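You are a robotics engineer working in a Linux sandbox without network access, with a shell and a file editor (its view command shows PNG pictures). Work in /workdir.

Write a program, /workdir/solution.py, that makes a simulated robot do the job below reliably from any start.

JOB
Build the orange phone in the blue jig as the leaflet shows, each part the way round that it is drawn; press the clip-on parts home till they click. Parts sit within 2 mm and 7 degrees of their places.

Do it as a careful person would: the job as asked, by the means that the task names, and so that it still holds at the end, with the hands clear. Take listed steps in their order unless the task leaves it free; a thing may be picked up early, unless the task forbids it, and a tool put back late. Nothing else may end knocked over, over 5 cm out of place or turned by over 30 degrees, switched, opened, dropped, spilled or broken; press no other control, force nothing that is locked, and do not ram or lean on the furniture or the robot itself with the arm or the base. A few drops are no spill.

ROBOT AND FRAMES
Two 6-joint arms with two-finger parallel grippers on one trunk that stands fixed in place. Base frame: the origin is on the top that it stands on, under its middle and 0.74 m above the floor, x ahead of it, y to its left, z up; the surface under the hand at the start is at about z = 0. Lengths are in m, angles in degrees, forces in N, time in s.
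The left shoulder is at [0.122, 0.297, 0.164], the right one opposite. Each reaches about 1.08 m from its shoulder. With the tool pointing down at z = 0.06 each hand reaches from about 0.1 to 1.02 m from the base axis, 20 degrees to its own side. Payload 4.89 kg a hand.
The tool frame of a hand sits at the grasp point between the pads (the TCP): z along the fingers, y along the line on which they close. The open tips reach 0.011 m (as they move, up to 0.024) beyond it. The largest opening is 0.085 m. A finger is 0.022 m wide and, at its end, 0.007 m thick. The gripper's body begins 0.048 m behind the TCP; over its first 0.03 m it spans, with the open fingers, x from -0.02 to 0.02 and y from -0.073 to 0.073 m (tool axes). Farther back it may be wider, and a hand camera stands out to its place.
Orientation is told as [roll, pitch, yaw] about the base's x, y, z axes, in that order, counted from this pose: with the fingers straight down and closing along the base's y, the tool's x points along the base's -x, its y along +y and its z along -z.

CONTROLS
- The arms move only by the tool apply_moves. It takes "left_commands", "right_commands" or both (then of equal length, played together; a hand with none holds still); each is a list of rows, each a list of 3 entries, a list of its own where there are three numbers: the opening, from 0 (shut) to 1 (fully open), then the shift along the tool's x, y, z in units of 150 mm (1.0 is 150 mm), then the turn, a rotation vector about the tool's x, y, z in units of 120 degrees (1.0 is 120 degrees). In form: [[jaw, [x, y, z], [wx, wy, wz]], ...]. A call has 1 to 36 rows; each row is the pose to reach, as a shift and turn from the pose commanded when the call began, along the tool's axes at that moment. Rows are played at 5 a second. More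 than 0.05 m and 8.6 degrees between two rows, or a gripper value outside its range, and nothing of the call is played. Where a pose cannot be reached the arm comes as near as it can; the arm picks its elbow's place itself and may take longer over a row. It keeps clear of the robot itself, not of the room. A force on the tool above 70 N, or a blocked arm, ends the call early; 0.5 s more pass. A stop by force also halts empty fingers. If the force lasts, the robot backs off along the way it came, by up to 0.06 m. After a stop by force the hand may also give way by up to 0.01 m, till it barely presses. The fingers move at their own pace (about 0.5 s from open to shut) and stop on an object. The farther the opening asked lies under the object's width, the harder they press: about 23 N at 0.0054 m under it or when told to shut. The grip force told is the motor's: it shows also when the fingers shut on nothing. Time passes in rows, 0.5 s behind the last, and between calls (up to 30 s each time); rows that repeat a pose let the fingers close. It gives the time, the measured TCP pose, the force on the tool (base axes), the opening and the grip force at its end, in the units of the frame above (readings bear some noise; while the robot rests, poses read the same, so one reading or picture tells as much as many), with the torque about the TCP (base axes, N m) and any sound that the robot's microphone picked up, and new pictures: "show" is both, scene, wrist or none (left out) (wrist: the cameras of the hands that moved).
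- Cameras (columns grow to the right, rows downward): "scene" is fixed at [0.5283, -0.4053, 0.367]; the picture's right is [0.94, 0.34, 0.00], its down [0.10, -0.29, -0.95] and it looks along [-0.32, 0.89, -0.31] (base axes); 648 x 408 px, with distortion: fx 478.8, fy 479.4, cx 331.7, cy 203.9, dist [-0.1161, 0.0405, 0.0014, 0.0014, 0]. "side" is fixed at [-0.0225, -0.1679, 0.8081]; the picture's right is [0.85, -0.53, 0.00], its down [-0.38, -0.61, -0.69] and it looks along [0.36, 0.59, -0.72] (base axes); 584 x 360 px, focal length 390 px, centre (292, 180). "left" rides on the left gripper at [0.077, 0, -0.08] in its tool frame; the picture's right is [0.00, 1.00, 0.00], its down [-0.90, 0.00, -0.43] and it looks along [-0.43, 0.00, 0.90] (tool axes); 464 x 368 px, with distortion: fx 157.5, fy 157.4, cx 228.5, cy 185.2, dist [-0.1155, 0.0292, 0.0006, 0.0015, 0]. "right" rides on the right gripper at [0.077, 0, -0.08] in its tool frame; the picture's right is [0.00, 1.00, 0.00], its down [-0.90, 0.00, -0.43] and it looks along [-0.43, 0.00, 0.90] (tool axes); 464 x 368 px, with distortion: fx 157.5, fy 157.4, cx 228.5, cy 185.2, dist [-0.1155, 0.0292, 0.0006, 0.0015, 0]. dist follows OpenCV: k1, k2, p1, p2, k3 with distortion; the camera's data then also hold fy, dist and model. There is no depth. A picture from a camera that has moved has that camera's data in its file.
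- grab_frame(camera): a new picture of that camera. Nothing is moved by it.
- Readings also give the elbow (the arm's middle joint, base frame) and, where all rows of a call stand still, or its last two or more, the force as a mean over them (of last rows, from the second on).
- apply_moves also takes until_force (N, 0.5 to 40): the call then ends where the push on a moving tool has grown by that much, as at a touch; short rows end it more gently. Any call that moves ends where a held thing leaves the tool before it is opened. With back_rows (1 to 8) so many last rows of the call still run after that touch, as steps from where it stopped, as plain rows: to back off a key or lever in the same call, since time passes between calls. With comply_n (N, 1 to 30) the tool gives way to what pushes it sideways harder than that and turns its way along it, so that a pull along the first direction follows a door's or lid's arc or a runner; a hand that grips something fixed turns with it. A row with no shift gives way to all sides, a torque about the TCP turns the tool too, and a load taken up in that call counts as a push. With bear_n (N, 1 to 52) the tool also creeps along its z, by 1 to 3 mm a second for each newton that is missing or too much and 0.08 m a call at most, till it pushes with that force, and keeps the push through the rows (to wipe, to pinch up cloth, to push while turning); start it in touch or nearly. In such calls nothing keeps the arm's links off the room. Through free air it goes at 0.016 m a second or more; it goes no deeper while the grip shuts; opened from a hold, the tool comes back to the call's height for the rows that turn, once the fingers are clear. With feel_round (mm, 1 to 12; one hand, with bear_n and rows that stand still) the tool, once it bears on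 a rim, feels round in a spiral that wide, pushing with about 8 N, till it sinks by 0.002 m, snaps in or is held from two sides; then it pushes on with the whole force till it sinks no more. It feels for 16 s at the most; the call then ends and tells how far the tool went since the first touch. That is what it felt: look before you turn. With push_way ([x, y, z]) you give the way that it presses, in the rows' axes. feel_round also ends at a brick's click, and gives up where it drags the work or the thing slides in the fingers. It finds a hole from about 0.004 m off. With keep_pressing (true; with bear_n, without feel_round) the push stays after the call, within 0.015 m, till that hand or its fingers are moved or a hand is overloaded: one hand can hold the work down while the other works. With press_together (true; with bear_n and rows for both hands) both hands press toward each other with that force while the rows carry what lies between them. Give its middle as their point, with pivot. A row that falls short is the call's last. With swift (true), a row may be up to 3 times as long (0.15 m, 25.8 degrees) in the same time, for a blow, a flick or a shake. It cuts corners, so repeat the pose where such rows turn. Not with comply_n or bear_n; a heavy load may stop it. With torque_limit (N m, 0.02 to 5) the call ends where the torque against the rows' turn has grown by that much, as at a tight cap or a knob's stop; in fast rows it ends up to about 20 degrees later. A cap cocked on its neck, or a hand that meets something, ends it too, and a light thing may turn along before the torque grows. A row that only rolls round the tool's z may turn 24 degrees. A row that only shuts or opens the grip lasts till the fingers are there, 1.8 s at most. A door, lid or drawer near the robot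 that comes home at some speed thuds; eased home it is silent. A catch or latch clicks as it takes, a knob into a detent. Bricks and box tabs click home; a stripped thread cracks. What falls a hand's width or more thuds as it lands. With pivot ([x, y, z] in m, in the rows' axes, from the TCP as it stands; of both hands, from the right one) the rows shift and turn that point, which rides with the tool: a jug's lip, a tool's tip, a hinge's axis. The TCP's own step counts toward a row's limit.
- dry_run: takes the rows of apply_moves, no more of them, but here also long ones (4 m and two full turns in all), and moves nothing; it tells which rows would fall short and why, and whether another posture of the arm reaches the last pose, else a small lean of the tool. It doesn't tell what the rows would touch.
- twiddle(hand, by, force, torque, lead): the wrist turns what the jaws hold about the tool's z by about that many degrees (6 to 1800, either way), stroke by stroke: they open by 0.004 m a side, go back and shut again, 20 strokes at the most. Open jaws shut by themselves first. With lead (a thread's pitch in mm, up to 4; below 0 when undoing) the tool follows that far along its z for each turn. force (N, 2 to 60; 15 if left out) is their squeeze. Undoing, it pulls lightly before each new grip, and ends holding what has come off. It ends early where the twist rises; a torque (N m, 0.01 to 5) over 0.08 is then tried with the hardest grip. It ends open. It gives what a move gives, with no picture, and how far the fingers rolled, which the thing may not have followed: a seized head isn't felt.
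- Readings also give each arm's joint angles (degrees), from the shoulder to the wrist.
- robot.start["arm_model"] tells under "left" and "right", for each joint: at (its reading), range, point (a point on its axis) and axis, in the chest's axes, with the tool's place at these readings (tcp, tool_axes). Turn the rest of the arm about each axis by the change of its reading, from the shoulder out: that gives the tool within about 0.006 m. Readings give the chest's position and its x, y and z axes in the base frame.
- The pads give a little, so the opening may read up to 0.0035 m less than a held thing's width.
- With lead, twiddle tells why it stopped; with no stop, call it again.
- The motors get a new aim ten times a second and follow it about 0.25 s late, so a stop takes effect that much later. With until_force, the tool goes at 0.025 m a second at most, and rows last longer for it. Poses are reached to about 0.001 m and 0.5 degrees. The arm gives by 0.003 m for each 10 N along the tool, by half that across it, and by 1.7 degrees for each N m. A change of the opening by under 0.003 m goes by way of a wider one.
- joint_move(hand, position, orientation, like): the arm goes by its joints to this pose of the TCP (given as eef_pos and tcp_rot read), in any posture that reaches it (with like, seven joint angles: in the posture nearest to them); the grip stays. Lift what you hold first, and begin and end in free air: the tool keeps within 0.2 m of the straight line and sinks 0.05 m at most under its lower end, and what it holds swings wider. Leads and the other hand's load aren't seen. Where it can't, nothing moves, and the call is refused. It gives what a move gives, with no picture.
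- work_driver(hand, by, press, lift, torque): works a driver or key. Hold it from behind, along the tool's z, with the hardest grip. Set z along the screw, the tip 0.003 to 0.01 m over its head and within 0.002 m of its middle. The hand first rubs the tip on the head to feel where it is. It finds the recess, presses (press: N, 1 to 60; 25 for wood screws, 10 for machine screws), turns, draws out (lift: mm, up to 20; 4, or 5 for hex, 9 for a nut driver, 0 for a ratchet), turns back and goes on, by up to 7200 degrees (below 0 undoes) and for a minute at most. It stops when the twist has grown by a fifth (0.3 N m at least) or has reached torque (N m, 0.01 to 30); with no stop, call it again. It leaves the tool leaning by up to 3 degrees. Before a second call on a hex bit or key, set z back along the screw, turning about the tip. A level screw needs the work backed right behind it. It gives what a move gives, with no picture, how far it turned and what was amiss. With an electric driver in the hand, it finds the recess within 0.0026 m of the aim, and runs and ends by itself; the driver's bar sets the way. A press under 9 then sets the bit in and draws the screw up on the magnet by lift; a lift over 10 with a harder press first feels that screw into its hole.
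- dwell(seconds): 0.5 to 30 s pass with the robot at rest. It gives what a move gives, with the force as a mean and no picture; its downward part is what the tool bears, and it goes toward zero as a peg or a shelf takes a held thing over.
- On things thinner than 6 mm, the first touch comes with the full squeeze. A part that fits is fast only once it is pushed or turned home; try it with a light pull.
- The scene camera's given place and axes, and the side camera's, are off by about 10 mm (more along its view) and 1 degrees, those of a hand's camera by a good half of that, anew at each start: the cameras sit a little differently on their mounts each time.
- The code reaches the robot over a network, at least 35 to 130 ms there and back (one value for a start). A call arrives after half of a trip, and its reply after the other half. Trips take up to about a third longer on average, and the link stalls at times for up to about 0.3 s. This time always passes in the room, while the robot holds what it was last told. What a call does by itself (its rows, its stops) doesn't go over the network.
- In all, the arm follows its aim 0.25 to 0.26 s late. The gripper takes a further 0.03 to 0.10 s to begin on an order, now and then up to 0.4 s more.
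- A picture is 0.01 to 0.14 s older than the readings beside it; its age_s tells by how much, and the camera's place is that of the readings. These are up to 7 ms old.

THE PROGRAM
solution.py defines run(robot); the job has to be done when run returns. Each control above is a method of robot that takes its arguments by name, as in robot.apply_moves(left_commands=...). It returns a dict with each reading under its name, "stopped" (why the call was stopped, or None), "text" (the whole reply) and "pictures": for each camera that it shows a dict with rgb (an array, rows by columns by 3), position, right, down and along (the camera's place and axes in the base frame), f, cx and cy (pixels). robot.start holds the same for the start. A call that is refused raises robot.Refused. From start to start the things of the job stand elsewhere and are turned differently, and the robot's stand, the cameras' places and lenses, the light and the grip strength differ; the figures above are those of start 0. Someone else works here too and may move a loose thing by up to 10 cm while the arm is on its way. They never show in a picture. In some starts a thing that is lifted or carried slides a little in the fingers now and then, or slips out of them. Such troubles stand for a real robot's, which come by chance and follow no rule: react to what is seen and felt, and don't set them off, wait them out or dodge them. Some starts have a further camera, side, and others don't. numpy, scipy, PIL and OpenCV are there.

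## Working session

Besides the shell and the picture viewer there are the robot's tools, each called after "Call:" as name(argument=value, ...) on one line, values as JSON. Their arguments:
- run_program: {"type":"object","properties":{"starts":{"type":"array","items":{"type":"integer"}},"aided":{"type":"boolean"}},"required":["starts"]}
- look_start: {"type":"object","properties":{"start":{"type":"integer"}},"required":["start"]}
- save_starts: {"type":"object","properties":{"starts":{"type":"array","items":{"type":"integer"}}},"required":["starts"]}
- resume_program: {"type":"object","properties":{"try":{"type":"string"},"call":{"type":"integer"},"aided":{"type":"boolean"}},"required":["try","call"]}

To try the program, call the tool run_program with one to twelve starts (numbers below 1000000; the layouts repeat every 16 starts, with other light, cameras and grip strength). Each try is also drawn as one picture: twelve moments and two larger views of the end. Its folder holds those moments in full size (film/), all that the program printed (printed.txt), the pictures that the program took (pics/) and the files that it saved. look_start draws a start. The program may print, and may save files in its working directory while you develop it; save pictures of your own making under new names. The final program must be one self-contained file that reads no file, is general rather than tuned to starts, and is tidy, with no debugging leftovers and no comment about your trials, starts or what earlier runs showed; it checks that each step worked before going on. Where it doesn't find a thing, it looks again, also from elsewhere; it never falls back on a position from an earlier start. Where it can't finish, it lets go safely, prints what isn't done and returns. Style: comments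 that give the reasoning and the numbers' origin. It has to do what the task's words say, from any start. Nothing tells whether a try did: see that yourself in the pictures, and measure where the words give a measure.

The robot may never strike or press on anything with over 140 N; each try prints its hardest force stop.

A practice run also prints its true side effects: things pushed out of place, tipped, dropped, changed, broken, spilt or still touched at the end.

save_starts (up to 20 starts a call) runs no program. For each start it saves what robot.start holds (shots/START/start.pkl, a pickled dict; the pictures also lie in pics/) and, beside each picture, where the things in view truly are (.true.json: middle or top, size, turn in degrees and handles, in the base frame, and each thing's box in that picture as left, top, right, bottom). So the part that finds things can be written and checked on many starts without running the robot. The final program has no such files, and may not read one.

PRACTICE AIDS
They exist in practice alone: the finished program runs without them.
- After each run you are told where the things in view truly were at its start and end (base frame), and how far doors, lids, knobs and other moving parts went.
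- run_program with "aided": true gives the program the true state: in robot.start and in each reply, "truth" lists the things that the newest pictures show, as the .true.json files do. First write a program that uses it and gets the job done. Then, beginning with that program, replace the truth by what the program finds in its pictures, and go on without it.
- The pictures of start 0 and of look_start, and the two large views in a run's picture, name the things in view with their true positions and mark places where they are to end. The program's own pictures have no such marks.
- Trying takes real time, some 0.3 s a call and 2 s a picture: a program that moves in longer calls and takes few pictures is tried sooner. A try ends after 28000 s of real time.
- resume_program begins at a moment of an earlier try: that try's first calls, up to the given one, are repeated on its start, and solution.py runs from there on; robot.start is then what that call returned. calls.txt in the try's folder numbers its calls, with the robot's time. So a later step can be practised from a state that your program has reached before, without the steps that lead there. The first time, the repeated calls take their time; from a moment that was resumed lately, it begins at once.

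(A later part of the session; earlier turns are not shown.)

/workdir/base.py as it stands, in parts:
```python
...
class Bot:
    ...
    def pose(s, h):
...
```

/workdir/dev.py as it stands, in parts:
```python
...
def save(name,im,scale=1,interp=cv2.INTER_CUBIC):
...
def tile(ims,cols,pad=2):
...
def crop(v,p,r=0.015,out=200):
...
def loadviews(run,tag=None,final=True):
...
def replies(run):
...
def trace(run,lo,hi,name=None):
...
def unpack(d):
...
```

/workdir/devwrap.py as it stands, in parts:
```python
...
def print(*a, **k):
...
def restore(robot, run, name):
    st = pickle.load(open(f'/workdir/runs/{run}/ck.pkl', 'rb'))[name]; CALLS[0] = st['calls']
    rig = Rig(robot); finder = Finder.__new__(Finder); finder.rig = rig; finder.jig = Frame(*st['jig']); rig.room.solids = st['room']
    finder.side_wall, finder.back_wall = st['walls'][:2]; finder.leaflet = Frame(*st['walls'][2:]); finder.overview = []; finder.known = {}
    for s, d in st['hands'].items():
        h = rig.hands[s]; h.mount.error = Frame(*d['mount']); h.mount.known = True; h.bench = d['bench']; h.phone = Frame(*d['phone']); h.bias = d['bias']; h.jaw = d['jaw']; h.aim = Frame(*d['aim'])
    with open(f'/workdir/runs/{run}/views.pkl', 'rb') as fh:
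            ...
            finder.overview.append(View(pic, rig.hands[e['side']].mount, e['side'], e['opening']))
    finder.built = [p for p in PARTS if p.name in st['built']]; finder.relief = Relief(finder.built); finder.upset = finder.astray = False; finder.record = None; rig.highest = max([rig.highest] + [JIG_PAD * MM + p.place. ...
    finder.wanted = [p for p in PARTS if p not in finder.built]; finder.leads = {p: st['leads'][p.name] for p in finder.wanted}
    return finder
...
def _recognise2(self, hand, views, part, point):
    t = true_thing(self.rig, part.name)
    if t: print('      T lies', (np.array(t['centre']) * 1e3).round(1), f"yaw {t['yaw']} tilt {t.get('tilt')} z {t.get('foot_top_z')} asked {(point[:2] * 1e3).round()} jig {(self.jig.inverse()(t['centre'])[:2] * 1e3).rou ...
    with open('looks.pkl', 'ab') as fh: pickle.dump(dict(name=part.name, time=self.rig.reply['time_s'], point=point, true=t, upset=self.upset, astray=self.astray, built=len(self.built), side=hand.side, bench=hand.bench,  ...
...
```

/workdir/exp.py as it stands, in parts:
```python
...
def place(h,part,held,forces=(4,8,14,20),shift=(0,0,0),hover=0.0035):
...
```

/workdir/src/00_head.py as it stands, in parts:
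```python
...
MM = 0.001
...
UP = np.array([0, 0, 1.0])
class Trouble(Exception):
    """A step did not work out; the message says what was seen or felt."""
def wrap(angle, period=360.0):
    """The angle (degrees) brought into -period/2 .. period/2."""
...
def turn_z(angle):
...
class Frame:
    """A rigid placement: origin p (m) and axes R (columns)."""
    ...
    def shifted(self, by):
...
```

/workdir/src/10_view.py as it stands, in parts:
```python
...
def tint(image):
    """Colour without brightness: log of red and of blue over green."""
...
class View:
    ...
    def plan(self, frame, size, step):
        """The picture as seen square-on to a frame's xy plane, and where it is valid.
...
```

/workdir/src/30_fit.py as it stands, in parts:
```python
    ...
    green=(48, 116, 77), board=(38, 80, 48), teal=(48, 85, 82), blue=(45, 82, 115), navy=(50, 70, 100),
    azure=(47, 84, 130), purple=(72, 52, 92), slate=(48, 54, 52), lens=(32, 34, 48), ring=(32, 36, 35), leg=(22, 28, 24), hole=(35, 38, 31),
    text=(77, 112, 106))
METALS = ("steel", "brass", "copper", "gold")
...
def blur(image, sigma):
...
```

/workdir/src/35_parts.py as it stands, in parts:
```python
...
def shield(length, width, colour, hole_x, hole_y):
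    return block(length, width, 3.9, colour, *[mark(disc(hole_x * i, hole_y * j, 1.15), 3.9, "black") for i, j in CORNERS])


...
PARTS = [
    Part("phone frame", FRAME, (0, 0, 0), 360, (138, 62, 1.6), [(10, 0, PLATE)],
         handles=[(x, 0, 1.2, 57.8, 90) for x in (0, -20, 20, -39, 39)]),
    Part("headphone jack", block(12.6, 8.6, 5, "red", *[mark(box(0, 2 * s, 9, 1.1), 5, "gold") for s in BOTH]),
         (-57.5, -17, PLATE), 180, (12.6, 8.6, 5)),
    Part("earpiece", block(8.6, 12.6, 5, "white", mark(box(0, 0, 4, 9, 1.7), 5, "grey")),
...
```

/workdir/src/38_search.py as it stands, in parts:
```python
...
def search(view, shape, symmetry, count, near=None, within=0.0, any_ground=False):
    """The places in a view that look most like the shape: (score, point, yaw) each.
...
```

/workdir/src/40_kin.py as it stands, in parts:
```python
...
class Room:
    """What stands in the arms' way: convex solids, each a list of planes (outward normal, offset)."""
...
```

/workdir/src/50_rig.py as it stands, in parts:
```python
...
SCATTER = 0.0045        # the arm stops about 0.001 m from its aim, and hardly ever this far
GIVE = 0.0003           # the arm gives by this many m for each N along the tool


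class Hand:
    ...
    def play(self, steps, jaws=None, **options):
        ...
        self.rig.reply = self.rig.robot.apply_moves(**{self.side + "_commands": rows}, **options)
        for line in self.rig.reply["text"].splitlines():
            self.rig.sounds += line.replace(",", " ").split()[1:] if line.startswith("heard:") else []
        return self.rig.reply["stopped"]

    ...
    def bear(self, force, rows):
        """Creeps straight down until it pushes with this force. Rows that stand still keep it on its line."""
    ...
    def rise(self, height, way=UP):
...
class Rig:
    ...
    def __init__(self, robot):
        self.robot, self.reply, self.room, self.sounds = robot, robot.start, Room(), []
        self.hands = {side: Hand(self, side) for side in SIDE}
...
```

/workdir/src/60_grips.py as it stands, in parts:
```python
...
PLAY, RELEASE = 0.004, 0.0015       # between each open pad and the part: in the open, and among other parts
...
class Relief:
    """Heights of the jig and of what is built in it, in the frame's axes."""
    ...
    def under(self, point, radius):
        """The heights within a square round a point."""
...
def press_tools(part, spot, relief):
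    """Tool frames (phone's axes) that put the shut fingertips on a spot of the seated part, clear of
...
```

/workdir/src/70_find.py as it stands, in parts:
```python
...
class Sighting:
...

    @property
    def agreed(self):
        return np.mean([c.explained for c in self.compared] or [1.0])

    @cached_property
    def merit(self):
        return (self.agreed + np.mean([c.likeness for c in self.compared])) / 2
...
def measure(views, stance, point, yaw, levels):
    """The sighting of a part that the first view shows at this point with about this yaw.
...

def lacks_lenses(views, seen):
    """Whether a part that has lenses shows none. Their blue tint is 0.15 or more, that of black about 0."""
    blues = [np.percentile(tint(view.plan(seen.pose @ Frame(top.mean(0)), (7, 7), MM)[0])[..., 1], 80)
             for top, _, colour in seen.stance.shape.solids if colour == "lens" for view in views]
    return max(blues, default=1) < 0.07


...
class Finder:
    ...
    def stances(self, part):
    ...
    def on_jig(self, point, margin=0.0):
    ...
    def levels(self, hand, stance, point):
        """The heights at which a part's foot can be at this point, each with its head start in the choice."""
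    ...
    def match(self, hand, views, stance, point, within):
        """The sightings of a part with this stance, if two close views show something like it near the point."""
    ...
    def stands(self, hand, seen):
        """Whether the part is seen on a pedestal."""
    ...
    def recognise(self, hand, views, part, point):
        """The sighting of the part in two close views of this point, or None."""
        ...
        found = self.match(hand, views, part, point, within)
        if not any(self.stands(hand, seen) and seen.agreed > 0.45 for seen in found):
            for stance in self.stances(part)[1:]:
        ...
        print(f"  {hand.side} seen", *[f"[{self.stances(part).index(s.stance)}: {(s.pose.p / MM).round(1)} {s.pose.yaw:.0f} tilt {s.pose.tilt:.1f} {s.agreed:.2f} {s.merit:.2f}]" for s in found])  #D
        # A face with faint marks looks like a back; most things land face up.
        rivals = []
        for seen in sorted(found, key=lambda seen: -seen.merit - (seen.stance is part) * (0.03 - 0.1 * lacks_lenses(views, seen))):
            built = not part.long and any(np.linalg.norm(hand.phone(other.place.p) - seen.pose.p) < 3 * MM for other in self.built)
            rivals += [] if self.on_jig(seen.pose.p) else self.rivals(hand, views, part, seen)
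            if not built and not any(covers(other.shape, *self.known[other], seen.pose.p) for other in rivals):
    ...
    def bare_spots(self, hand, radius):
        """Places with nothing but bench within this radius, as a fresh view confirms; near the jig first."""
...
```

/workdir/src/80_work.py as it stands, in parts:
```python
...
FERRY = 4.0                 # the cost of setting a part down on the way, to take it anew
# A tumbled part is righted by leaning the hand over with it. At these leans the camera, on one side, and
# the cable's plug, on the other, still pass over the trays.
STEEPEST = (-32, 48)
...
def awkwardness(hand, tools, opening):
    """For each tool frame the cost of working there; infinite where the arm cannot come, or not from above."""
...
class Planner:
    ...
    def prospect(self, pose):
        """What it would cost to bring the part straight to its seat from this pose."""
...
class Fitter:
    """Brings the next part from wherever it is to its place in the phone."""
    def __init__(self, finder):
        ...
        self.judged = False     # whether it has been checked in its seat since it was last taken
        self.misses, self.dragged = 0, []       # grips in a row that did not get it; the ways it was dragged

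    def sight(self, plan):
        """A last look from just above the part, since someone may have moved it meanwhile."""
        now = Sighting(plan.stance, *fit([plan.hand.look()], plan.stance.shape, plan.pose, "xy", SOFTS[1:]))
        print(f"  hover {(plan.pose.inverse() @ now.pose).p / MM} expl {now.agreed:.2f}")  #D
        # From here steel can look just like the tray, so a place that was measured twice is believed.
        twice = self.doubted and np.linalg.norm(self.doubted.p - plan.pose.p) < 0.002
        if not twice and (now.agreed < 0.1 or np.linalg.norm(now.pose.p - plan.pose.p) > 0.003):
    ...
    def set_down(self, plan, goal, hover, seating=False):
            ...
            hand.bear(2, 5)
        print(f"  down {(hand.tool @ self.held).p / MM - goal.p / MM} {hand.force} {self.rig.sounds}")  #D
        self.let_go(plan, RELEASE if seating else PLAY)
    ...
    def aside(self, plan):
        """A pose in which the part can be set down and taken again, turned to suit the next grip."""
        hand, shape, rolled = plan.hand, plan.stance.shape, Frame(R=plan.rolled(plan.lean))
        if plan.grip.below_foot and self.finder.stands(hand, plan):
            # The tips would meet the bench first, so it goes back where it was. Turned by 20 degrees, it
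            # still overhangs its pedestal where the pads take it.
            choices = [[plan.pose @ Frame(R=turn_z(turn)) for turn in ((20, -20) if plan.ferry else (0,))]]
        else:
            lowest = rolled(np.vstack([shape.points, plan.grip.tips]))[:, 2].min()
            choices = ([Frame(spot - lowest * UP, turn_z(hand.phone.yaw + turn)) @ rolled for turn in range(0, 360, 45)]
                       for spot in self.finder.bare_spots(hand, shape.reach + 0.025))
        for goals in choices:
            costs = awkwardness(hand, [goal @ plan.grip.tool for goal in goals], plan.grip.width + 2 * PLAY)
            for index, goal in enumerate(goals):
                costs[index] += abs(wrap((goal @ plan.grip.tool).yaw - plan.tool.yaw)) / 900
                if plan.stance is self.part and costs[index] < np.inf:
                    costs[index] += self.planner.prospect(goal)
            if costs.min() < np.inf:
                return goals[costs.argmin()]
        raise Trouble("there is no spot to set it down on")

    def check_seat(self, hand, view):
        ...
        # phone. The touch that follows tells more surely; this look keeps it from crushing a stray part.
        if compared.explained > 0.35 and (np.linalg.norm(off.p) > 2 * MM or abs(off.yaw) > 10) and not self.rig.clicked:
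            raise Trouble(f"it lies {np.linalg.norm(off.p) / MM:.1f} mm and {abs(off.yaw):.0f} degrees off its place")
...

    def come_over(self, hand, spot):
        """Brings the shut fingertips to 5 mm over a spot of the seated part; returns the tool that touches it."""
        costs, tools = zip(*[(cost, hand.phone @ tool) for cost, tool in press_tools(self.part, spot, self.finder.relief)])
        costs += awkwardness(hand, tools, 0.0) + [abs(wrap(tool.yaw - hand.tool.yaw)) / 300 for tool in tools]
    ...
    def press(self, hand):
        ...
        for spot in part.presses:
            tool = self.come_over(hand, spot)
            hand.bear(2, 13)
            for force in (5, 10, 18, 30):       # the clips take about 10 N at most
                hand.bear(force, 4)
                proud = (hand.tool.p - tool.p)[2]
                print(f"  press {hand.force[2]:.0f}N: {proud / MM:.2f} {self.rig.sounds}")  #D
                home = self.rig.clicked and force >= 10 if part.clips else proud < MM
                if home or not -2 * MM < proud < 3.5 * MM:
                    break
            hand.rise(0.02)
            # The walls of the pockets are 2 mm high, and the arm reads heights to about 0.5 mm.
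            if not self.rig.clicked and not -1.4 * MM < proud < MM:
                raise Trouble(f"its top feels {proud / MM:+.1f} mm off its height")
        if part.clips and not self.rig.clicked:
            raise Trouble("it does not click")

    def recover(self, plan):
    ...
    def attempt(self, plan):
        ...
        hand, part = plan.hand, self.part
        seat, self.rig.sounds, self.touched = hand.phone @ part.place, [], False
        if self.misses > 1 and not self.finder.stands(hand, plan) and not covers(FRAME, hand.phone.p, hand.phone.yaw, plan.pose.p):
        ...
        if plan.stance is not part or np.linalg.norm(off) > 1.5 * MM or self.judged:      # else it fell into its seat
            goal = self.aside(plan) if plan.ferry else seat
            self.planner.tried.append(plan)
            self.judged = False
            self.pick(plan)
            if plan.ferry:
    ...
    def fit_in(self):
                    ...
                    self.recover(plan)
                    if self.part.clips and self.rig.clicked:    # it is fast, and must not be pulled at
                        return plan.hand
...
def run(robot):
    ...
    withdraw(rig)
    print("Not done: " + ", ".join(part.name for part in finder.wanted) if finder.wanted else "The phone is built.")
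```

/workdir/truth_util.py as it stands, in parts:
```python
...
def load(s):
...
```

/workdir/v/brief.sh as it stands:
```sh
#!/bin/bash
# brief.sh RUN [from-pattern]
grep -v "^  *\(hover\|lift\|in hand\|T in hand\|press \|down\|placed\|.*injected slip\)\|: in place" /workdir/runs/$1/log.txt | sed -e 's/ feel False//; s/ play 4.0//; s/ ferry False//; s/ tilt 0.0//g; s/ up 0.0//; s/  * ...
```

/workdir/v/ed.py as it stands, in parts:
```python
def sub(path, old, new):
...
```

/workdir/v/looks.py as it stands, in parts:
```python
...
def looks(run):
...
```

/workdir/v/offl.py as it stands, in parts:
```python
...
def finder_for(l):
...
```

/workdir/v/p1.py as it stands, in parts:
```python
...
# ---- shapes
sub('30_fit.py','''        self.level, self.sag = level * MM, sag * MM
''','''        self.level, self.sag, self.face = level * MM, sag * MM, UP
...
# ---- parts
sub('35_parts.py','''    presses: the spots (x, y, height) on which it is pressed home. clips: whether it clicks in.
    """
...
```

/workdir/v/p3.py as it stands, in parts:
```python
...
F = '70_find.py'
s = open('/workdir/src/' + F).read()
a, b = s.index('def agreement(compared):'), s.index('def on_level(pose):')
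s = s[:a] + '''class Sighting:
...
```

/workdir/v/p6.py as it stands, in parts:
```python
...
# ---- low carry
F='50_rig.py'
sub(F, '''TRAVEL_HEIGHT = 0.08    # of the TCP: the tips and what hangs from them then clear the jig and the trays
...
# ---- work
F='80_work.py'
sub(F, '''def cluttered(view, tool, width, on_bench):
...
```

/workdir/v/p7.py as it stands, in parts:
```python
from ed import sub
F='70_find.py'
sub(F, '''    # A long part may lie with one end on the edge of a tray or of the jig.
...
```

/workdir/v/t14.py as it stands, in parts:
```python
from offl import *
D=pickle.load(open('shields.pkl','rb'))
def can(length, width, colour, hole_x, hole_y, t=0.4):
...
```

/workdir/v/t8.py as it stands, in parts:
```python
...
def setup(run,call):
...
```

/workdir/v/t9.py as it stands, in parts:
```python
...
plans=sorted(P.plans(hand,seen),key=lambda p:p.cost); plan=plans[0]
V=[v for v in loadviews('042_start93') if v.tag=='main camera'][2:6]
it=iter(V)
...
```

```bash
cd /workdir/v; grep -B12 -A22 ">> 734" ../runs/042_start90/log.txt | cut -c1-190; python3 - <<'E'
from offl import *
for n,tag,kw,r in replies('042_start90'):
    if n in (729,733,734,735,737,740,745,750,760) and r.get('truth'):
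        tr=r['truth']; tr=tr.get('things',tr) if isinstance(tr,dict) else tr
        print(n,[(t['name'][-10:],(np.array(t['centre'])*1e3).round().tolist(),t.get('tilt')) for t in tr if any(k in t['name'] for k in('n camera','e camera','shield','card','main b','strip','brack'))])
trace('042_start90',731,738)
E
ls ../runs/042_start90 ../runs/042_start90/film; cat ../runs/042_start90/printed.txt
```

```text
  press 5N: 0.38 []
  press 9N: 0.18 ['snap']
  press 5N: 0.18 ['snap']
  press 9N: -0.02 ['snap']
== link strip: call 711 t 1028 cpu 62
link strip: in place, clicked home
  left seen [0: [409.8 117.9   3.2] -103 tilt 7.9 0.73 0.68]
  hover [ 0.14 -0.44 -0.  ] expl 0.63
  grip s0 c180 l0>0 feel False play 4.0 tips 5.2 up 0.0 short 0.9 cost -3.5 ferry False left: w 0.4 f 20.9 [ 0.25  0.1  -0.02]
  lift [ 0.11  0.16 -0.18]
  in hand [ 0.   -0.57  0.  ] expl 0.58 w 0.4 f 20.4
  in hand [-0.   -0.45  0.  ] expl 0.48 w 0.4 f 20.7
   >> 734 heard: pop
  down [ 0.31 -0.12  0.53] [-0.74  0.44  2.43] ['snap', 'pop']
  placed [0.38 0.03] 0.3 expl 0.66; phone [0.51 0.23] 0.00 ['snap', 'pop']
  press 4N: 0.60 ['snap', 'pop', 'snap']
  press 10N: 0.50 ['snap', 'pop', 'snap']
== large bracket: call 744 t 1075 cpu 65
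large bracket: in place, clicked home
  left seen [0: [198.7 482.8  -0.6] 176 tilt 0.0 0.86 0.90]
  hover [-0.44  0.11  0.  ] expl 0.77
  grip s0 c90 l32>32 feel False play 4.0 tips 2.8 up 0.0 short 0.0 cost -2.8 ferry False left: w -0.2 f 22.4 [ 0.   -0.11 -0.05]
  lift [-0.24  0.17  0.01]
  in hand [-0.82  0.    0.  ] expl 0.62 w -0.2 f 21.8
  in hand [-0.66  0.    0.  ] expl 0.57 w -0.2 f 21.8
  down [ 0.22 -0.1   1.28] [-0.34  0.47  2.48] ['snap']
  placed [-0.62  0.03] -0.1 expl 0.58; phone [ 0.44 -0.13] 0.00 ['snap']
  press 5N: 0.10 ['snap']
  press 9N: -0.00 ['snap']
== small bracket: call 789 t 1135 cpu 66
small bracket: in place, clicked home
      T lies [ 245. -272.   15.] yaw -105.0 tilt 0 z [0.013, 0.017] asked [ 244. -274.] jig [307. -85.] call 796
  left seen [0: [ 246.  -273.    12.2] 0 tilt 0.0 0.46 0.62]
  hover [-0.17 -0.39  0.  ] expl 0.70
  grip s0 c90 l0>0 feel False play 4.0 tips 0.6 up 0.0 short 1.7 cost -2.7 ferry False left: w 0.3 f 18.3 [ 0.23 -0.1   0.03]
729 [('fie camera', [347.0, 94.0, 22.0], 0), ('main board', [331.0, 65.0, 23.0], 0), ('ain camera', [347.0, 75.0, 25.0], 0), ('ide camera', [331.0, 75.0, 25.0], 0), ('are shield', [337.0, 57.0, 24.0], 0), ('per shield', [315.0, 72.0, 24.0], 0), ('ard reader', [321.0, 56.0, 24.0], 0), ('link strip', [320.0, 18.0, 25.0], 0)]
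733 [('fie camera', [347.0, 94.0, 22.0], 0), ('main board', [331.0, 65.0, 23.0], 0), ('ain camera', [347.0, 75.0, 25.0], 0), ('ide camera', [331.0, 75.0, 26.0], 0), ('are shield', [337.0, 57.0, 24.0], 0), ('per shield', [315.0, 72.0, 25.0], 0), ('ard reader', [321.0, 56.0, 25.0], 0), ('link strip', [320.0, 18.0, 25.0], 0)]
734 [('fie camera', [347.0, 94.0, 22.0], 0), ('main board', [331.0, 65.0, 23.0], 0), ('ain camera', [347.0, 75.0, 25.0], 0), ('ide camera', [331.0, 75.0, 25.0], 0), ('are shield', [337.0, 57.0, 24.0], 0), ('per shield', [315.0, 72.0, 24.0], 0), ('ard reader', [321.0, 56.0, 24.0], 0), ('link strip', [320.0, 18.0, 25.0], 0)]
735 [('fie camera', [347.0, 94.0, 22.0], 0), ('main board', [331.0, 65.0, 23.0], 0), ('ain camera', [347.0, 75.0, 25.0], 0), ('ide camera', [331.0, 75.0, 25.0], 0), ('are shield', [337.0, 57.0, 24.0], 0), ('per shield', [315.0, 72.0, 24.0], 0), ('ard reader', [321.0, 56.0, 24.0], 0), ('link strip', [320.0, 18.0, 25.0], 0)]
737 [('fie camera', [347.0, 94.0, 22.0], 0), ('main board', [331.0, 65.0, 23.0], 0), ('ain camera', [347.0, 75.0, 25.0], 0), ('ide camera', [331.0, 75.0, 25.0], 0), ('are shield', [337.0, 57.0, 24.0], 0), ('per shield', [315.0, 72.0, 24.0], 0), ('ard reader', [321.0, 56.0, 24.0], 0), ('link strip', [320.0, 18.0, 25.0], 0)]
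740 [('fie camera', [347.0, 94.0, 22.0], 0), ('main board', [331.0, 65.0, 23.0], 0), ('ain camera', [347.0, 75.0, 25.0], 0), ('ide camera', [331.0, 75.0, 25.0], 0), ('are shield', [337.0, 57.0, 24.0], 0), ('per shield', [315.0, 72.0, 24.0], 0), ('ard reader', [321.0, 56.0, 24.0], 0), ('link strip', [320.0, 18.0, 25.0], 0)]
745 [('fie camera', [347.0, 94.0, 22.0], 0), ('main board', [331.0, 65.0, 23.0], 0), ('ain camera', [347.0, 75.0, 25.0], 0), ('ide camera', [331.0, 75.0, 25.0], 0), ('are shield', [337.0, 57.0, 24.0], 0), ('per shield', [315.0, 72.0, 24.0], 0), ('ard reader', [321.0, 56.0, 24.0], 0), ('link strip', [320.0, 18.0, 25.0], 0)]
750 [('fie camera', [347.0, 94.0, 22.0], 0), ('main board', [331.0, 65.0, 23.0], 0), ('ain camera', [347.0, 75.0, 25.0], 0), ('ide camera', [331.0, 75.0, 25.0], 0), ('are shield', [337.0, 57.0, 24.0], 0), ('per shield', [315.0, 72.0, 24.0], 0), ('ard reader', [321.0, 56.0, 24.0], 0), ('link strip', [320.0, 18.0, 25.0], 0)]
760 [('fie camera', [347.0, 94.0, 22.0], 0), ('main board', [331.0, 65.0, 23.0], 0), ('ain camera', [347.0, 75.0, 25.0], 0), ('ide camera', [331.0, 75.0, 25.0], 0), ('are shield', [337.0, 57.0, 24.0], 0), ('per shield', [315.0, 72.0, 24.0], 0), ('ard reader', [321.0, 56.0, 24.0], 0), ('link strip', [320.0, 18.0, 25.0], 0)]
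731 l 1 {} t1052.8 [330.2  64.6  58.5] w39.1 f20.8 [ 1.1 -0.2  0.3]  
732 l 1 {} t1053.5 [330.2  64.7  58.5] w39.1 f20.6 [ 0.5 -0.2 -0.6]  
733 l 21 {'bear_n': 2} t1058.3 [330.2  64.6  47.6] w39.1 f20.6 [0.4 0.4 0. ]  
734 l 5 {'bear_n': 2} t1059.9 [330.4  64.7  48. ] w39.1 f20.7 [-0.5 -0.8  2.1]  
735 l 1 {} t1061.2 [330.2  64.5  46.9] w42.0 f0.0 [-0.3 -0.6  0.2]  
736 l 3 {} t1062.3 [330.3  65.4  71.1] w42.0 f0.0 [-0.6 -0.2  0.8]  
737 l 4 {} t1063.7 [399.5  63.9  99.3] w42.0 f0.0 [0.3 0.2 0.2]  
738 l 1 {'show': 'wrist'} t1064.5 [399.4  63.7  99.2] w42.0 f0.1 [-0.1  0.1 -0.1]  
../runs/042_start90:
calls.txt
ck.pkl
film
film.png
log.txt
looks.pkl
pics
printed.txt
replies.pkl
solution.py
views.pkl

../runs/042_start90/film:
00_0s.png
01_33s.png
02_85s.png
03_129s.png
04_208s.png
05_325s.png
06_448s.png
07_682s.png
08_798s.png
09_937s.png
10_1154s.png
11_1300s.png

The phone is built.
```

```bash
cd /workdir/runs; head -3 042_start90/calls.txt | cut -c1-300; python3 - <<'E'
import glob,re,collections
C=collections.Counter()
for f in sorted(glob.glob('0[34]*/log.txt')):
    last=None
    for l in open(f):
        m=re.match(r"  press \S+ \S+ (\[.*\])",l)
        if m: last=m.group(1)
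        m=re.match(r"(.*): in place",l)
        if m: C[m.group(1),last]+=1
for k in sorted(C): print(k,C[k])
E
grep -h "heard" 0[34]*/log.txt | sed 's/.*heard/heard/' | cut -c1-60 | sort | uniq -c
```

```text
1 5.4 s apply_moves
2 6.5 s apply_moves
3 11.1 s apply_moves
('back cover', "['snap']") 30
('battery', '[]') 37
('camera cover', "['snap', 'pop', 'snap']") 1
('camera cover', "['snap']") 28
('card reader', "['snap']") 39
('copper shield', "['snap']") 36
('copper shield', '[]') 1
('earpiece', '[]') 43
('fingerprint reader', '[]') 30
('headphone jack', '[]') 44
('large bracket', "['snap', 'pop', 'snap']") 1
('large bracket', "['snap']") 29
('link strip', "['snap']") 31
('loudspeaker', '[]') 43
('main board', '[]') 43
('main camera', "['snap', 'pop', 'snap']") 1
('main camera', "['snap']") 40
('phone frame', '[]') 45
('port board', '[]') 43
('selfie camera', '[]') 43
('small bracket', "['snap']") 30
('square shield', "['snap', 'pop', 'snap']") 1
('square shield', "['snap']") 39
('vibration motor', '[]') 43
('wide camera', "['snap']") 43
     18 heard: pop
```

```bash
cd /workdir/runs; grep -H -B3 -A2 "press \(1[5-9]\|2[0-9]\|3[0-9]\)N" 0[34]*/log.txt | grep -v "T placed\|^--" | sed 's/.log.txt//' | grep -v "039_start80\|042_start87" | cut -c1-130 | head -120
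```

```text
038_start66-  press 4N: 2.93 []
038_start66-  press 9N: 2.83 []
038_start66:  press 16N: 2.63 []
038_start66:  press 28N: 2.43 []
038_start66-  battery: its top feels +2.4 mm off its height
038_start66-  change 0.35 median 0.09 at [329. -82.  23.]
039_start70-  placed [-0.48  0.54] -1.6 expl 0.46; phone [0.48 0.19] 0.02 []
039_start70-  press 4N: 0.01 []
039_start70-  press 10N: -0.39 []
039_start70:  press 17N: -0.49 []
039_start70:  press 28N: -0.79 []
039_start70-  camera cover: it does not click
039_start70-  change 0.36 median 0.06 at [287.  75.  23.]
039_start70-  placed [-0.54 -0.37] -1.1 expl 0.48; phone [ 0.55 -0.08] 0.04 []
039_start70-  press 5N: 0.19 []
039_start70-  press 9N: 0.09 []
039_start70:  press 17N: -0.61 []
039_start70:  press 28N: -0.81 []
039_start70-  camera cover: it does not click
039_start70-  change 0.37 median 0.07 at [286.  74.  23.]
039_start70-  placed [ 0.91 -0.25] 0.3 expl 0.21; phone [0.42 0.01] -0.09 []
039_start70-  press 5N: 0.16 []
039_start70-  press 9N: -0.04 []
039_start70:  press 16N: -0.54 []
039_start70:  press 28N: -0.94 []
039_start70-  camera cover: it does not click
039_start70-  change 0.37 median 0.06 at [286.  74.  23.]
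039_start70-  placed [0.67 0.06] 0.8 expl 0.37; phone [ 0.2  -0.19] -0.08 []
039_start70-  press 5N: 0.13 []
039_start70-  press 9N: -0.07 []
039_start70:  press 17N: -0.57 []
039_start70:  press 28N: -0.87 []
039_start70-  camera cover: it does not click
039_start70-  change 0.36 median 0.06 at [289.  76.  23.]
039_start81-  press 5N: 0.22 []
039_start81-  press 9N: 0.12 []
039_start81:  press 16N: -0.18 ['snap']
039_start81-  press 4N: 0.22 ['snap']
039_start81-  press 10N: 0.02 ['snap']
```

```bash
cd /workdir/v; cat ed.py; cp -r ../src src_ctx12; grep -n "sounds\|clicked" ../src/*.py ../devwrap.py | cut -c1-170; python3 - <<'E'
from ed import sub
sub('50_rig.py','''        for line in self.rig.reply["text"].splitlines():
            self.rig.sounds += line.replace(",", " ").split()[1:] if line.startswith("heard:") else []
''','''        heard = "".join(line for line in self.rig.reply["text"].splitlines() if line.startswith("heard:"))
        self.rig.clicks += [CLICKS[sound] for sound in heard.replace(",", " ").split() if sound in CLICKS]
''')
sub('50_rig.py','''GIVE = 0.0003           # the arm gives by this many m for each N along the tool
''','''GIVE = 0.0003           # the arm gives by this many m for each N along the tool
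CLICKS = {"snap": 1, "pop": -1}     # the sounds of a clip that takes, and of one that lets go
''')
sub('50_rig.py','self.robot, self.reply, self.room, self.sounds = robot, robot.start, Room(), []','self.robot, self.reply, self.room, self.clicks = robot, robot.start, Room(), []')
sub('50_rig.py','''    @property
    def clicked(self):
        """Whether a clip has snapped in, and not popped out again."""
        return [sound for sound in self.sounds if sound in ("snap", "pop")][-1:] == ["snap"]

''','')
sub('30_fit.py','''leg=(22, 28, 24), hole=(35, 38, 31),
    text=(77, 112, 106))''','''leg=(22, 28, 24),
    hole=(35, 38, 31), vent=(39, 42, 38), text=(77, 112, 106))''')
sub('35_parts.py','1.15), 3.9, "black")','1.15), 3.9, "vent")')
sub('70_find.py','''def lacks_lenses(views, seen):
    """Whether a part that has lenses shows none. Their blue tint is 0.15 or more, that of black about 0."""
    blues = [np.percentile(tint(view.plan(seen.pose @ Frame(top.mean(0)), (7, 7), MM)[0])[..., 1], 80)
             for top, _, colour in seen.stance.shape.solids if colour == "lens" for view in views]
    return max(blues, default=1) < 0.07
''','''def lacks_marks(view, seen):
    """Whether a view lacks the lenses or the vent holes by which this part's face differs from its back."""
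    def patches(mark, size, step):
        return np.array([view.plan(seen.pose @ Frame(top.mean(0)), (size, size), step)[0]
                         for top, _, colour in seen.stance.shape.solids if colour == mark])

    if "lens" in seen.stance.shape.colours:     # its blue tint is 0.15 or more, that of black about 0
        return np.percentile(tint(patches("lens", 7, MM))[..., 1], 80, axis=(1, 2)).max() < 0.07
    if "vent" in seen.stance.shape.colours:     # even blurred, it is 1.5 % darker than the metal 1.25 mm round it
        shades = np.log([blur(patch.mean(-1), 1.0) + 10 for patch in patches("vent", 15, 0.25 * MM)])
        round_it = np.min([shades[:, i:i + 5, j:j + 5] for i, j in ((0, 5), (10, 5), (5, 0), (5, 10))], 0)
        return (round_it - shades[:, 5:10, 5:10]).mean(0).max() < 0.012
    return False
''')
sub('70_find.py','''        # A face with faint marks looks like a back; most things land face up.
        rivals = []
        for seen in sorted(found, key=lambda seen: -seen.merit - (seen.stance is part) * (0.03 - 0.1 * lacks_lenses(views, seen))):
''','''        # A face with faint marks looks like a back; most things land face up.
        face_up = [seen for seen in found if seen.stance is part]
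        head_start, rivals = -0.07 if all(lacks_marks(view, seen) for seen in face_up for view in views) else 0.03, []
        for seen in sorted(found, key=lambda seen: -seen.merit - head_start * (seen in face_up)):
''')
W='80_work.py'
sub(W,'''        self.misses, self.dragged = 0, []       # grips in a row that did not get it; the ways it was dragged
''','''        self.misses, self.dragged = 0, []       # grips in a row that did not get it; the ways it was dragged
        self.heard = 0          # how many clicks came before this attempt

    @property
    def clicked(self):
        """Whether a clip has snapped in during this attempt, and none has popped out since."""
        return self.rig.clicks[self.heard:][-1:] == [CLICKS["snap"]]
''')
sub(W,'''        hand, shape, rolled = plan.hand, plan.stance.shape, Frame(R=plan.rolled(plan.lean))
        if plan.grip.below_foot and self.finder.stands(hand, plan):
            # The tips would meet the bench first, so it goes back where it was. Turned by 20 degrees, it
            # still overhangs its pedestal where the pads take it.
            choices = [[plan.pose @ Frame(R=turn_z(turn)) for turn in ((20, -20) if plan.ferry else (0,))]]
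        else:
            lowest = rolled(np.vstack([shape.points, plan.grip.tips]))[:, 2].min()
            choices = ([Frame(spot - lowest * UP, turn_z(hand.phone.yaw + turn)) @ rolled for turn in range(0, 360, 45)]
                       for spot in self.finder.bare_spots(hand, shape.reach + 0.025))
        for goals in choices:
            costs = awkwardness(hand, [goal @ plan.grip.tool for goal in goals], plan.grip.width + 2 * PLAY)
            for index, goal in enumerate(goals):
                costs[index] += abs(wrap((goal @ plan.grip.tool).yaw - plan.tool.yaw)) / 900
                if plan.stance is self.part and costs[index] < np.inf:
                    costs[index] += self.planner.prospect(goal)
            if costs.min() < np.inf:
                return goals[costs.argmin()]
''','''        hand, shape, rolled = plan.hand, plan.stance.shape, Frame()
        if plan.grip.below_foot and self.finder.stands(hand, plan):
            # The tips would meet the bench first, so it goes back where it was. Turned by 20 degrees, it
            # still overhangs its pedestal where the pads take it.
            choices = [[plan.pose @ Frame(R=turn_z(turn)) for turn in ((20, -20) if plan.ferry else (0,))]]
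        else:
            rolled = Frame(R=plan.rolled(np.clip(plan.lean, *STEEPEST)))
            lowest = rolled(np.vstack([shape.points, plan.grip.tips]))[:, 2].min()
            choices = ([Frame(spot - lowest * UP, turn_z(hand.phone.yaw + turn)) for turn in range(0, 360, 45)]
                       for spot in self.finder.bare_spots(hand, shape.reach + 0.025))
        for rests in choices:
            tools = [rest @ rolled @ plan.grip.tool for rest in rests]
            costs = awkwardness(hand, tools, plan.grip.width + 2 * PLAY)
            for index, (rest, tool) in enumerate(zip(rests, tools)):
                costs[index] += abs(wrap(tool.yaw - plan.tool.yaw)) / 900
                if plan.stance is self.part and costs[index] < np.inf:
                    costs[index] += self.planner.prospect(rest)
            if costs.min() < np.inf:
                return rests[costs.argmin()] @ rolled
''')
sub(W,'or abs(off.yaw) > 10) and not self.rig.clicked:','or abs(off.yaw) > 10) and not self.clicked:')
sub(W,'''    def come_over(self, hand, spot):
        """Brings the shut fingertips to 5 mm over a spot of the seated part; returns the tool that touches it."""
        costs, tools = zip(*[(cost, hand.phone @ tool) for cost, tool in press_tools(self.part, spot, self.finder.relief)])''','''    def come_over(self, hand, part, spot):
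        """Brings the shut fingertips to 5 mm over a spot of a seated part; returns the tool that touches it."""
        costs, tools = zip(*[(cost, hand.phone @ tool) for cost, tool in press_tools(part, spot, self.finder.relief)])''')
sub(W,'''            tool = self.come_over(hand, spot)
            hand.bear(2, 13)
            for force in (5, 10, 18, 30):       # the clips take about 10 N at most
                hand.bear(force, 4)
                proud = (hand.tool.p - tool.p)[2]
                print(f"  press {hand.force[2]:.0f}N: {proud / MM:.2f} {self.rig.sounds}")  #D
                home = self.rig.clicked and force >= 10 if part.clips else proud < MM
                if home or not -2 * MM < proud < 3.5 * MM:
                    break
            hand.rise(0.02)
            # The walls of the pockets are 2 mm high, and the arm reads heights to about 0.5 mm.
            if not self.rig.clicked and not -1.4 * MM < proud < MM:
                raise Trouble(f"its top feels {proud / MM:+.1f} mm off its height")
        if part.clips and not self.rig.clicked:
            raise Trouble("it does not click")
''','''            tool = self.come_over(hand, part, spot)
            hand.bear(2, 13)
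            # The clips take 5 to 16 N. What is still high at 10 N stands on something, and is not forced.
            for force, highest in ((5, 3.5 * MM), (10, MM), (18, MM), (26, MM)):
                hand.bear(force, 4)
                proud = (hand.tool.p - tool.p)[2]
                print(f"  press {hand.force[2]:.0f}N: {proud / MM:.2f} {self.rig.clicks[self.heard:]}")  #D
                home = self.clicked and force >= 10 if part.clips else proud < MM
                if home or not -2 * MM < proud < highest:
                    break
            hand.rise(0.02)
            # The walls of the pockets are 2 mm high, and the arm reads heights to about 0.5 mm.
            if not self.clicked and not -1.4 * MM < proud < MM:
                raise Trouble(f"its top feels {proud / MM:+.1f} mm off its height")
        clicked, due = self.clicked, sum(each.clips for each in [*self.finder.built, part])
        self.press_others(hand, due)
        if part.clips and not clicked and sum(self.rig.clicks) < due:
            raise Trouble("it does not click")

    def press_others(self, hand, due):
        """After a clip has popped out, presses the parts that still lie open till so many clips are in."""
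        relief = Relief([*self.finder.built, self.part])
        for part, spot in [(part, spot) for part in self.finder.built[::-1] if part.clips for spot in part.presses]:
            open_above = relief.under(part.place(spot), 2 * MM).max() < part.place(spot)[2] + 1.5 * MM
            if open_above and CLICKS["pop"] in self.rig.clicks and sum(self.rig.clicks) < due:
                self.come_over(hand, part, spot)
                for force, rows in ((2, 13), (8, 4), (16, 4)):
                    hand.bear(force, rows)
                print(f"  pressed {part.name} again {hand.force} {self.rig.clicks[self.heard:]}")  #D
                hand.rise(0.02)
''')
sub(W,'seat, self.rig.sounds, self.touched = hand.phone @ part.place, [], False','seat, self.heard, self.touched = hand.phone @ part.place, len(self.rig.clicks), False')
sub(W,'''            goal = self.aside(plan) if plan.ferry else seat
            self.planner.tried.append(plan)
''','''            self.planner.tried.append(plan)
            goal = self.aside(plan) if plan.ferry else seat
''')
sub(W,'if self.part.clips and self.rig.clicked:    # it is fast','if self.part.clips and self.clicked:    # it is fast')
E
sed -i 's/{self.rig.sounds}/{self.rig.clicks[self.heard:]}/' ../src/80_work.py; grep -n "sounds\|clicked" ../src/*.py ../devwrap.py | cut -c1-170
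```

```text
def sub(path, old, new):
    path='/workdir/src/'+path if '/' not in path else path
    s=open(path).read(); assert s.count(old)==1,(path,old[:80],s.count(old)); open(path,'w').write(s.replace(old,new))
../src/50_rig.py:73:            self.rig.sounds += line.replace(",", " ").split()[1:] if line.startswith("heard:") else []
../src/50_rig.py:236:        self.robot, self.reply, self.room, self.sounds = robot, robot.start, Room(), []
../src/50_rig.py:241:    def clicked(self):
../src/50_rig.py:243:        return [sound for sound in self.sounds if sound in ("snap", "pop")][-1:] == ["snap"]
../src/80_work.py:351:        print(f"  down {(hand.tool @ self.held).p / MM - goal.p / MM} {hand.force} {self.rig.sounds}")  #D
../src/80_work.py:391:        print(f"  placed {off.p[:2] / MM} {off.yaw:.1f} expl {compared.explained:.2f}; phone {(hand.phone.inverse() @ phone).p[:2] / MM} {(hand.phon
../src/80_work.py:394:        if compared.explained > 0.35 and (np.linalg.norm(off.p) > 2 * MM or abs(off.yaw) > 10) and not self.rig.clicked:
../src/80_work.py:422:                print(f"  press {hand.force[2]:.0f}N: {proud / MM:.2f} {self.rig.sounds}")  #D
../src/80_work.py:423:                home = self.rig.clicked and force >= 10 if part.clips else proud < MM
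../src/80_work.py:428:            if not self.rig.clicked and not -1.4 * MM < proud < MM:
../src/80_work.py:430:        if part.clips and not self.rig.clicked:
../src/80_work.py:459:        seat, self.rig.sounds, self.touched = hand.phone @ part.place, [], False
../src/80_work.py:498:                    if self.part.clips and self.rig.clicked:    # it is fast, and must not be pulled at
../src/80_work.py:528:            print(f"{finder.built[-1].name}: in place" + ", clicked home" * finder.built[-1].clips)
../src/50_rig.py:11:CLICKS = {"snap": 1, "pop": -1}     # the sounds of a clip that takes, and of one that lets go
../src/80_work.py:234:    def clicked(self):
../src/80_work.py:402:        if compared.explained > 0.35 and (np.linalg.norm(off.p) > 2 * MM or abs(off.yaw) > 10) and not self.clicked:
../src/80_work.py:432:                home = self.clicked and force >= 10 if part.clips else proud < MM
../src/80_work.py:437:            if not self.clicked and not -1.4 * MM < proud < MM:
../src/80_work.py:439:        clicked, due = self.clicked, sum(each.clips for each in [*self.finder.built, part])
../src/80_work.py:441:        if part.clips and not clicked and sum(self.rig.clicks) < due:
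../src/80_work.py:521:                    if self.part.clips and self.clicked:    # it is fast, and must not be pulled at
../src/80_work.py:551:            print(f"{finder.built[-1].name}: in place" + ", clicked home" * finder.built[-1].clips)
```

```bash
cd /workdir/v; python3 - <<'E'
from ed import sub
W='80_work.py'
sub(W,'''    def come_over(self, hand, part, spot):
        """Brings the shut fingertips to 5 mm over a spot of a seated part; returns the tool that touches it."""
        costs, tools = zip(*[(cost, hand.phone @ tool) for cost, tool in press_tools(part, spot, self.finder.relief)])''','''    def come_over(self, hand, options):
        """Brings the shut fingertips to 5 mm over the best of these press tools, and returns that one."""
        costs, tools = zip(*[(cost, hand.phone @ tool) for cost, tool in options])''')
sub(W,'tool = self.come_over(hand, part, spot)','tool = self.come_over(hand, press_tools(part, spot, self.finder.relief))')
sub(W,'                self.come_over(hand, part, spot)','                self.come_over(hand, press_tools(part, spot, relief))')
sub(W,'''    print("Not done: " + ", ".join(part.name for part in finder.wanted) if finder.wanted else "The phone is built.")''','''    undone = [part.name for part in finder.wanted]
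    undone += ["a clip that has popped out"] * (sum(rig.clicks) < sum(part.clips for part in finder.built))
    print("Not done: " + ", ".join(undone) if undone else "The phone is built.")''')
sub('../devwrap.py',"finder.built = [p for p in PARTS if p.name in st['built']]; ","finder.built = [p for p in PARTS if p.name in st['built']]; rig.clicks = [1] * sum(p.clips for p in finder.built); ")
E
cd ..; ./build.sh devwrap.py; cat lib.py; cd v; cat > t15.py <<'E'
from offl import *
import collections,io,contextlib
D=pickle.load(open('shields.pkl','rb')); C=collections.Counter()
for l in D:
    l['views']=[unpack(v) for v in l['views']]; part=BY[l['name']]
    f,h=finder_for(l); f.upset=True
    with contextlib.redirect_stdout(io.StringIO()): s=f.recognise(h,l['views'],part,l['point'])
    C[l['name'],l['true']['tilt']>90,l['true']['foot_top_z'][0]==0.013,s and f.stances(part).index(s.stance)]+=1
for k in sorted(C,key=str): print(k,C[k])
E
python3 t15.py; cat > t9.py <<'E'
from t8 import *
l,f,hand,seen=setup('042_start93',466); F=Fitter(f); P=F.planner
plans=sorted(P.plans(hand,seen),key=lambda p:p.cost); plan=plans[0]
V=[v for v in loadviews('042_start93') if v.tag=='main camera'][2:6]
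it=iter(V)
f.rig.look_at=lambda point,d,hands=None: next(it)
g=F.aside(plan); print(plan.lean,g.p,g.yaw,g.tilt,(g@plan.grip.tool).tilt)
E
python3 t9.py
```

```text
import glob
for _f in sorted(glob.glob('/workdir/src/[0-9]*.py')): exec(compile(open(_f).read(),_f,'exec'))
import pickle,json,sys,time
np.set_printoptions(suppress=True,linewidth=200,precision=4)
('copper shield', False, False, 0) 24
('copper shield', False, True, 0) 23
('copper shield', False, True, None) 1
('copper shield', True, False, 0) 1
('copper shield', True, False, 1) 13
('square shield', False, False, 0) 3
('square shield', False, True, 0) 38
('square shield', False, True, 1) 1
  left seen [0: [108.4  -4.5  12.1] 9 tilt 0.0 0.82 0.83]
-42 [0.43   0.1851 0.0005] 44.85423705654742 9.999999999999975 31.99999999999999
```

```bash
cd /workdir/v; cat > t16.py <<'E'
from offl import *
import collections,io,contextlib
D=pickle.load(open('shields.pkl','rb')); C=collections.Counter()
for l in D:
    if l['true']['foot_top_z'][0]!=0.013: continue
    l['views']=[unpack(v) for v in l['views']]; part=BY[l['name']]
    f,h=finder_for(l); f.upset=True; b=io.StringIO()
    with contextlib.redirect_stdout(b): s=f.recognise(h,l['views'],part,l['point'])
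    if not s or s.stance is not part: print(l['run'],l['call'],l['true']['centre'],l['point'],b.getvalue(), s and [lacks_marks(v,f.match(h,l['views'],part,l['point'],0.025)[0]) for v in l['views']])
E
python3 t16.py
```

```text
039_start78 551 [0.202, 0.127, 0.015] [0.2028 0.1271 0.012 ]   left seen [0: [202.3 127.   12.3] 20 tilt 0.0 0.33 0.36] [1: [202.5 126.8   2.6] 21 tilt 0.0 0.57 0.49]
 [np.False_, np.False_]
039_start81 811 [0.414, -0.138, 0.015] [ 0.4134 -0.1372  0.012 ]   right seen
 None
```

```bash
cd /workdir/v; python3 - <<'E'
from ed import sub
sub('70_find.py','''        if not any(self.stands(hand, seen) and seen.agreed > 0.45 for seen in found):''','''        if not any(self.stands(hand, seen) and seen.agreed > 0.45 * self.astray for seen in found):''')
E
cat > t16.py <<'E'
from offl import *
l=[l for l in looks('039_start81') if l['call']==811][0]
f,h=finder_for(l)
save('a',tile([v.image for v in l['views']]+[crop(v,l['true']['centre'],0.02,368) for v in l['views']],4))
for v in l['views']: print(search(v,l['part'].shape,180,1,l['point'],0.025))
for pair in (l['views'],l['views'][::-1]):
    s=measure(pair,l['part'],np.array(l['true']['centre']),l['true']['yaw'],f.levels(h,l['part'],l['point'])); print(s.pose.p,s.agreed,s.merit,[(c.explained,c.likeness) for c in s.compared])
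E
python3 t16.py; ./brief.sh 039_start81 | grep -A12 "call 811"
```

```text
[]
[]
[ 0.4134 -0.1378  0.0124] 0.55249655 0.09260542063633237 [(np.float32(0.511334), np.float64(-1.108794417489198)), (np.float32(0.59365904), np.float64(0.37422299509983503))]
[ 0.4134 -0.1378  0.0124] 0.5524038 0.09284428654942903 [(np.float32(0.59379196), np.float64(0.37422531318204355)), (np.float32(0.5110156), np.float64(-1.1076557822644788))]
 T lies [ 414. -138. 15.] yaw -75 tilt 0 z [0.013, 0.017]  jig [223. 84.] call 811
 right seen
 T lies [ 414. -138. 15.] yaw -75 tilt 0 z [0.013, 0.017]  jig [223. 84.] call 815
 right seen
 T lies [ 414. -138. 15.] yaw -75 tilt 0 z [0.013, 0.017]  jig [223. 84.] call 824
 left seen
 T lies [ 414. -138. 15.] yaw -75 tilt 0 z [0.013, 0.017]  jig [223. 84.] call 829
 left seen
 T lies [ 414. -138. 15.] yaw -75 tilt 0 z [0.013, 0.017]  jig [223. 84.] call 861
 right seen [0: [ 413.5 -138.2 12.4] 105 0.54 0.64]
 grip s0 c0 l0>0 tips 0.6 short 2.3 cost -1.9 right: w 0.2
 INJECT copper shield at [326. 59. 64.] call 875
 the fingers stand 5.1 mm apart instead of 9.8
```

View /workdir/v/a.png

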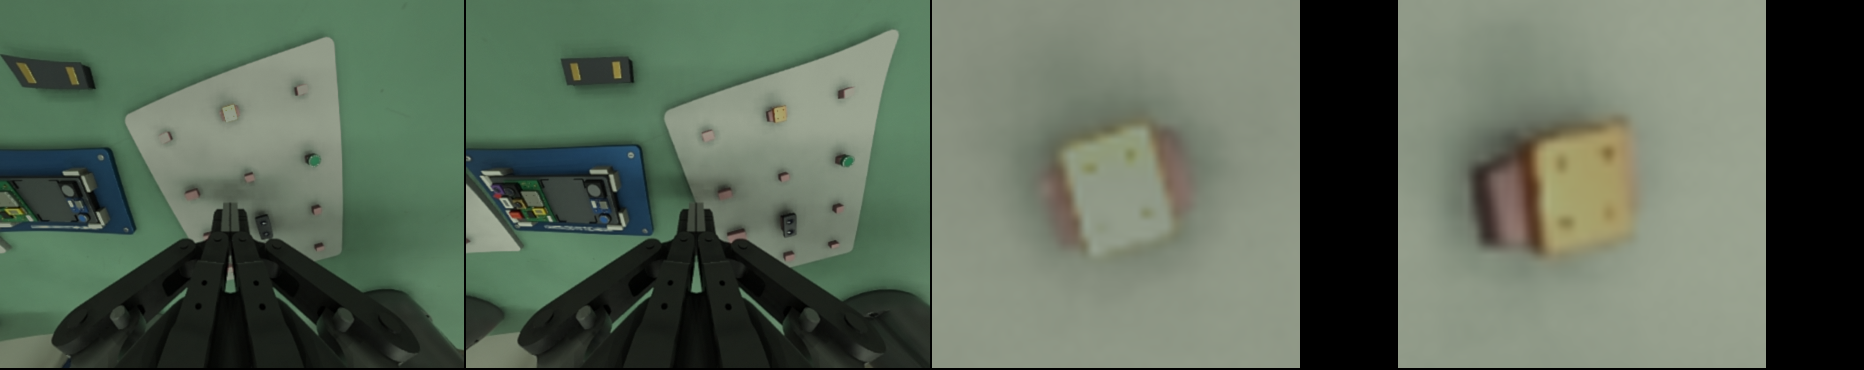

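```bash
cd /workdir/v; python3 - <<'E'
from offl import *
D=pickle.load(open('shields.pkl','rb'))
rows=[]
for l in D:
    if l['name']!='copper shield' or l['true']['tilt']>90: continue
    V=[unpack(v) for v in l['views']]; part=BY[l['name']]; f,h=finder_for(l); t=l['true']
    s=measure(V,part,np.array(t['centre']),t['yaw'],f.levels(h,part,l['point']))
    cols=[np.median(v.plan(s.pose.shifted(3.9*MM*UP),(5,5),MM)[0].reshape(-1,3),0).round().astype(int).tolist() for v in V]
    sc=[max([x[0] for x in search(v,part.shape,180,1,l['point'],0.025,f.on_jig(l['point']))],default=0) for v in V]
    rows.append((cols[0][1]/cols[0][0],l['run'],cols,np.round(sc,2),np.round([c.likeness for c in s.compared],2),round(float(s.agreed),2)))
for r in sorted(rows,key=lambda r:r[0])[::2]: print(*r[1:])
E
```

```text
039_start80 [[83, 50, 23], [148, 94, 49]] [0.7  0.67] [0.82 0.86] 0.43
038_start66 [[122, 78, 38], [194, 137, 73]] [0.9  0.87] [0.91 0.86] 0.41
039_start80 [[171, 110, 56], [189, 122, 63]] [0.93 0.94] [0.96 0.85] 0.76
039_start72 [[149, 96, 49], [189, 130, 68]] [0.87 0.81] [0.9  0.91] 0.6
039_start78 [[183, 118, 63], [202, 131, 69]] [0.89 0.81] [0.87 0.9 ] 0.55
039_start80 [[186, 120, 61], [150, 95, 46]] [0.89 0.91] [0.88 0.9 ] 0.67
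039_start80 [[184, 119, 61], [150, 95, 46]] [0.91 0.95] [0.94 0.89] 0.75
039_start80 [[165, 107, 55], [93, 58, 28]] [0.9  0.92] [0.96 0.95] 0.78
039_start80 [[184, 120, 61], [162, 103, 52]] [0.93 0.94] [0.95 0.81] 0.69
042_start82 [[168, 110, 55], [166, 110, 56]] [0.85 0.77] [0.89 0.92] 0.63
039_start80 [[193, 127, 65], [164, 104, 53]] [0.92 0.94] [0.93 0.83] 0.65
038_start67 [[177, 119, 60], [177, 118, 60]] [0.86 0.78] [0.9  0.88] 0.64
039_start70 [[217, 147, 75], [120, 77, 37]] [0.96 0.9 ] [0.96 0.93] 0.84
042_start85 [[200, 137, 73], [171, 113, 57]] [0.85 0.79] [0.9  0.91] 0.66
038_start66 [[176, 123, 63], [166, 113, 57]] [0.82 0.81] [0.89 0.9 ] 0.69
042_start91 [[252, 189, 107], [152, 96, 48]] [0.8  0.88] [0.87 0.95] 0.84
038_start67 [[214, 167, 96], [186, 127, 64]] [0.72 0.9 ] [0.82 0.93] 0.83
038_start66 [[199, 163, 97], [158, 106, 52]] [0.54 0.91] [0.73 0.94] 0.78
042_start86 [[211, 175, 108], [212, 152, 84]] [0.31 0.78] [0.61 0.88] 0.67
039_start70 [[208, 177, 112], [171, 113, 56]] [0.36 0.92] [0.65 0.95] 0.83
042_start92 [[213, 191, 122], [146, 96, 49]] [0.39 0.89] [0.62 0.95] 0.85
039_start70 [[190, 174, 114], [169, 116, 58]] [0.   0.79] [0.29 0.88] 0.6
042_start92 [[159, 163, 109], [137, 97, 48]] [0.32 0.77] [0.6  0.84] 0.62
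039_start81 [[158, 169, 132], [167, 150, 92]] [0.64 0.24] [0.74 0.63] 0.84
```

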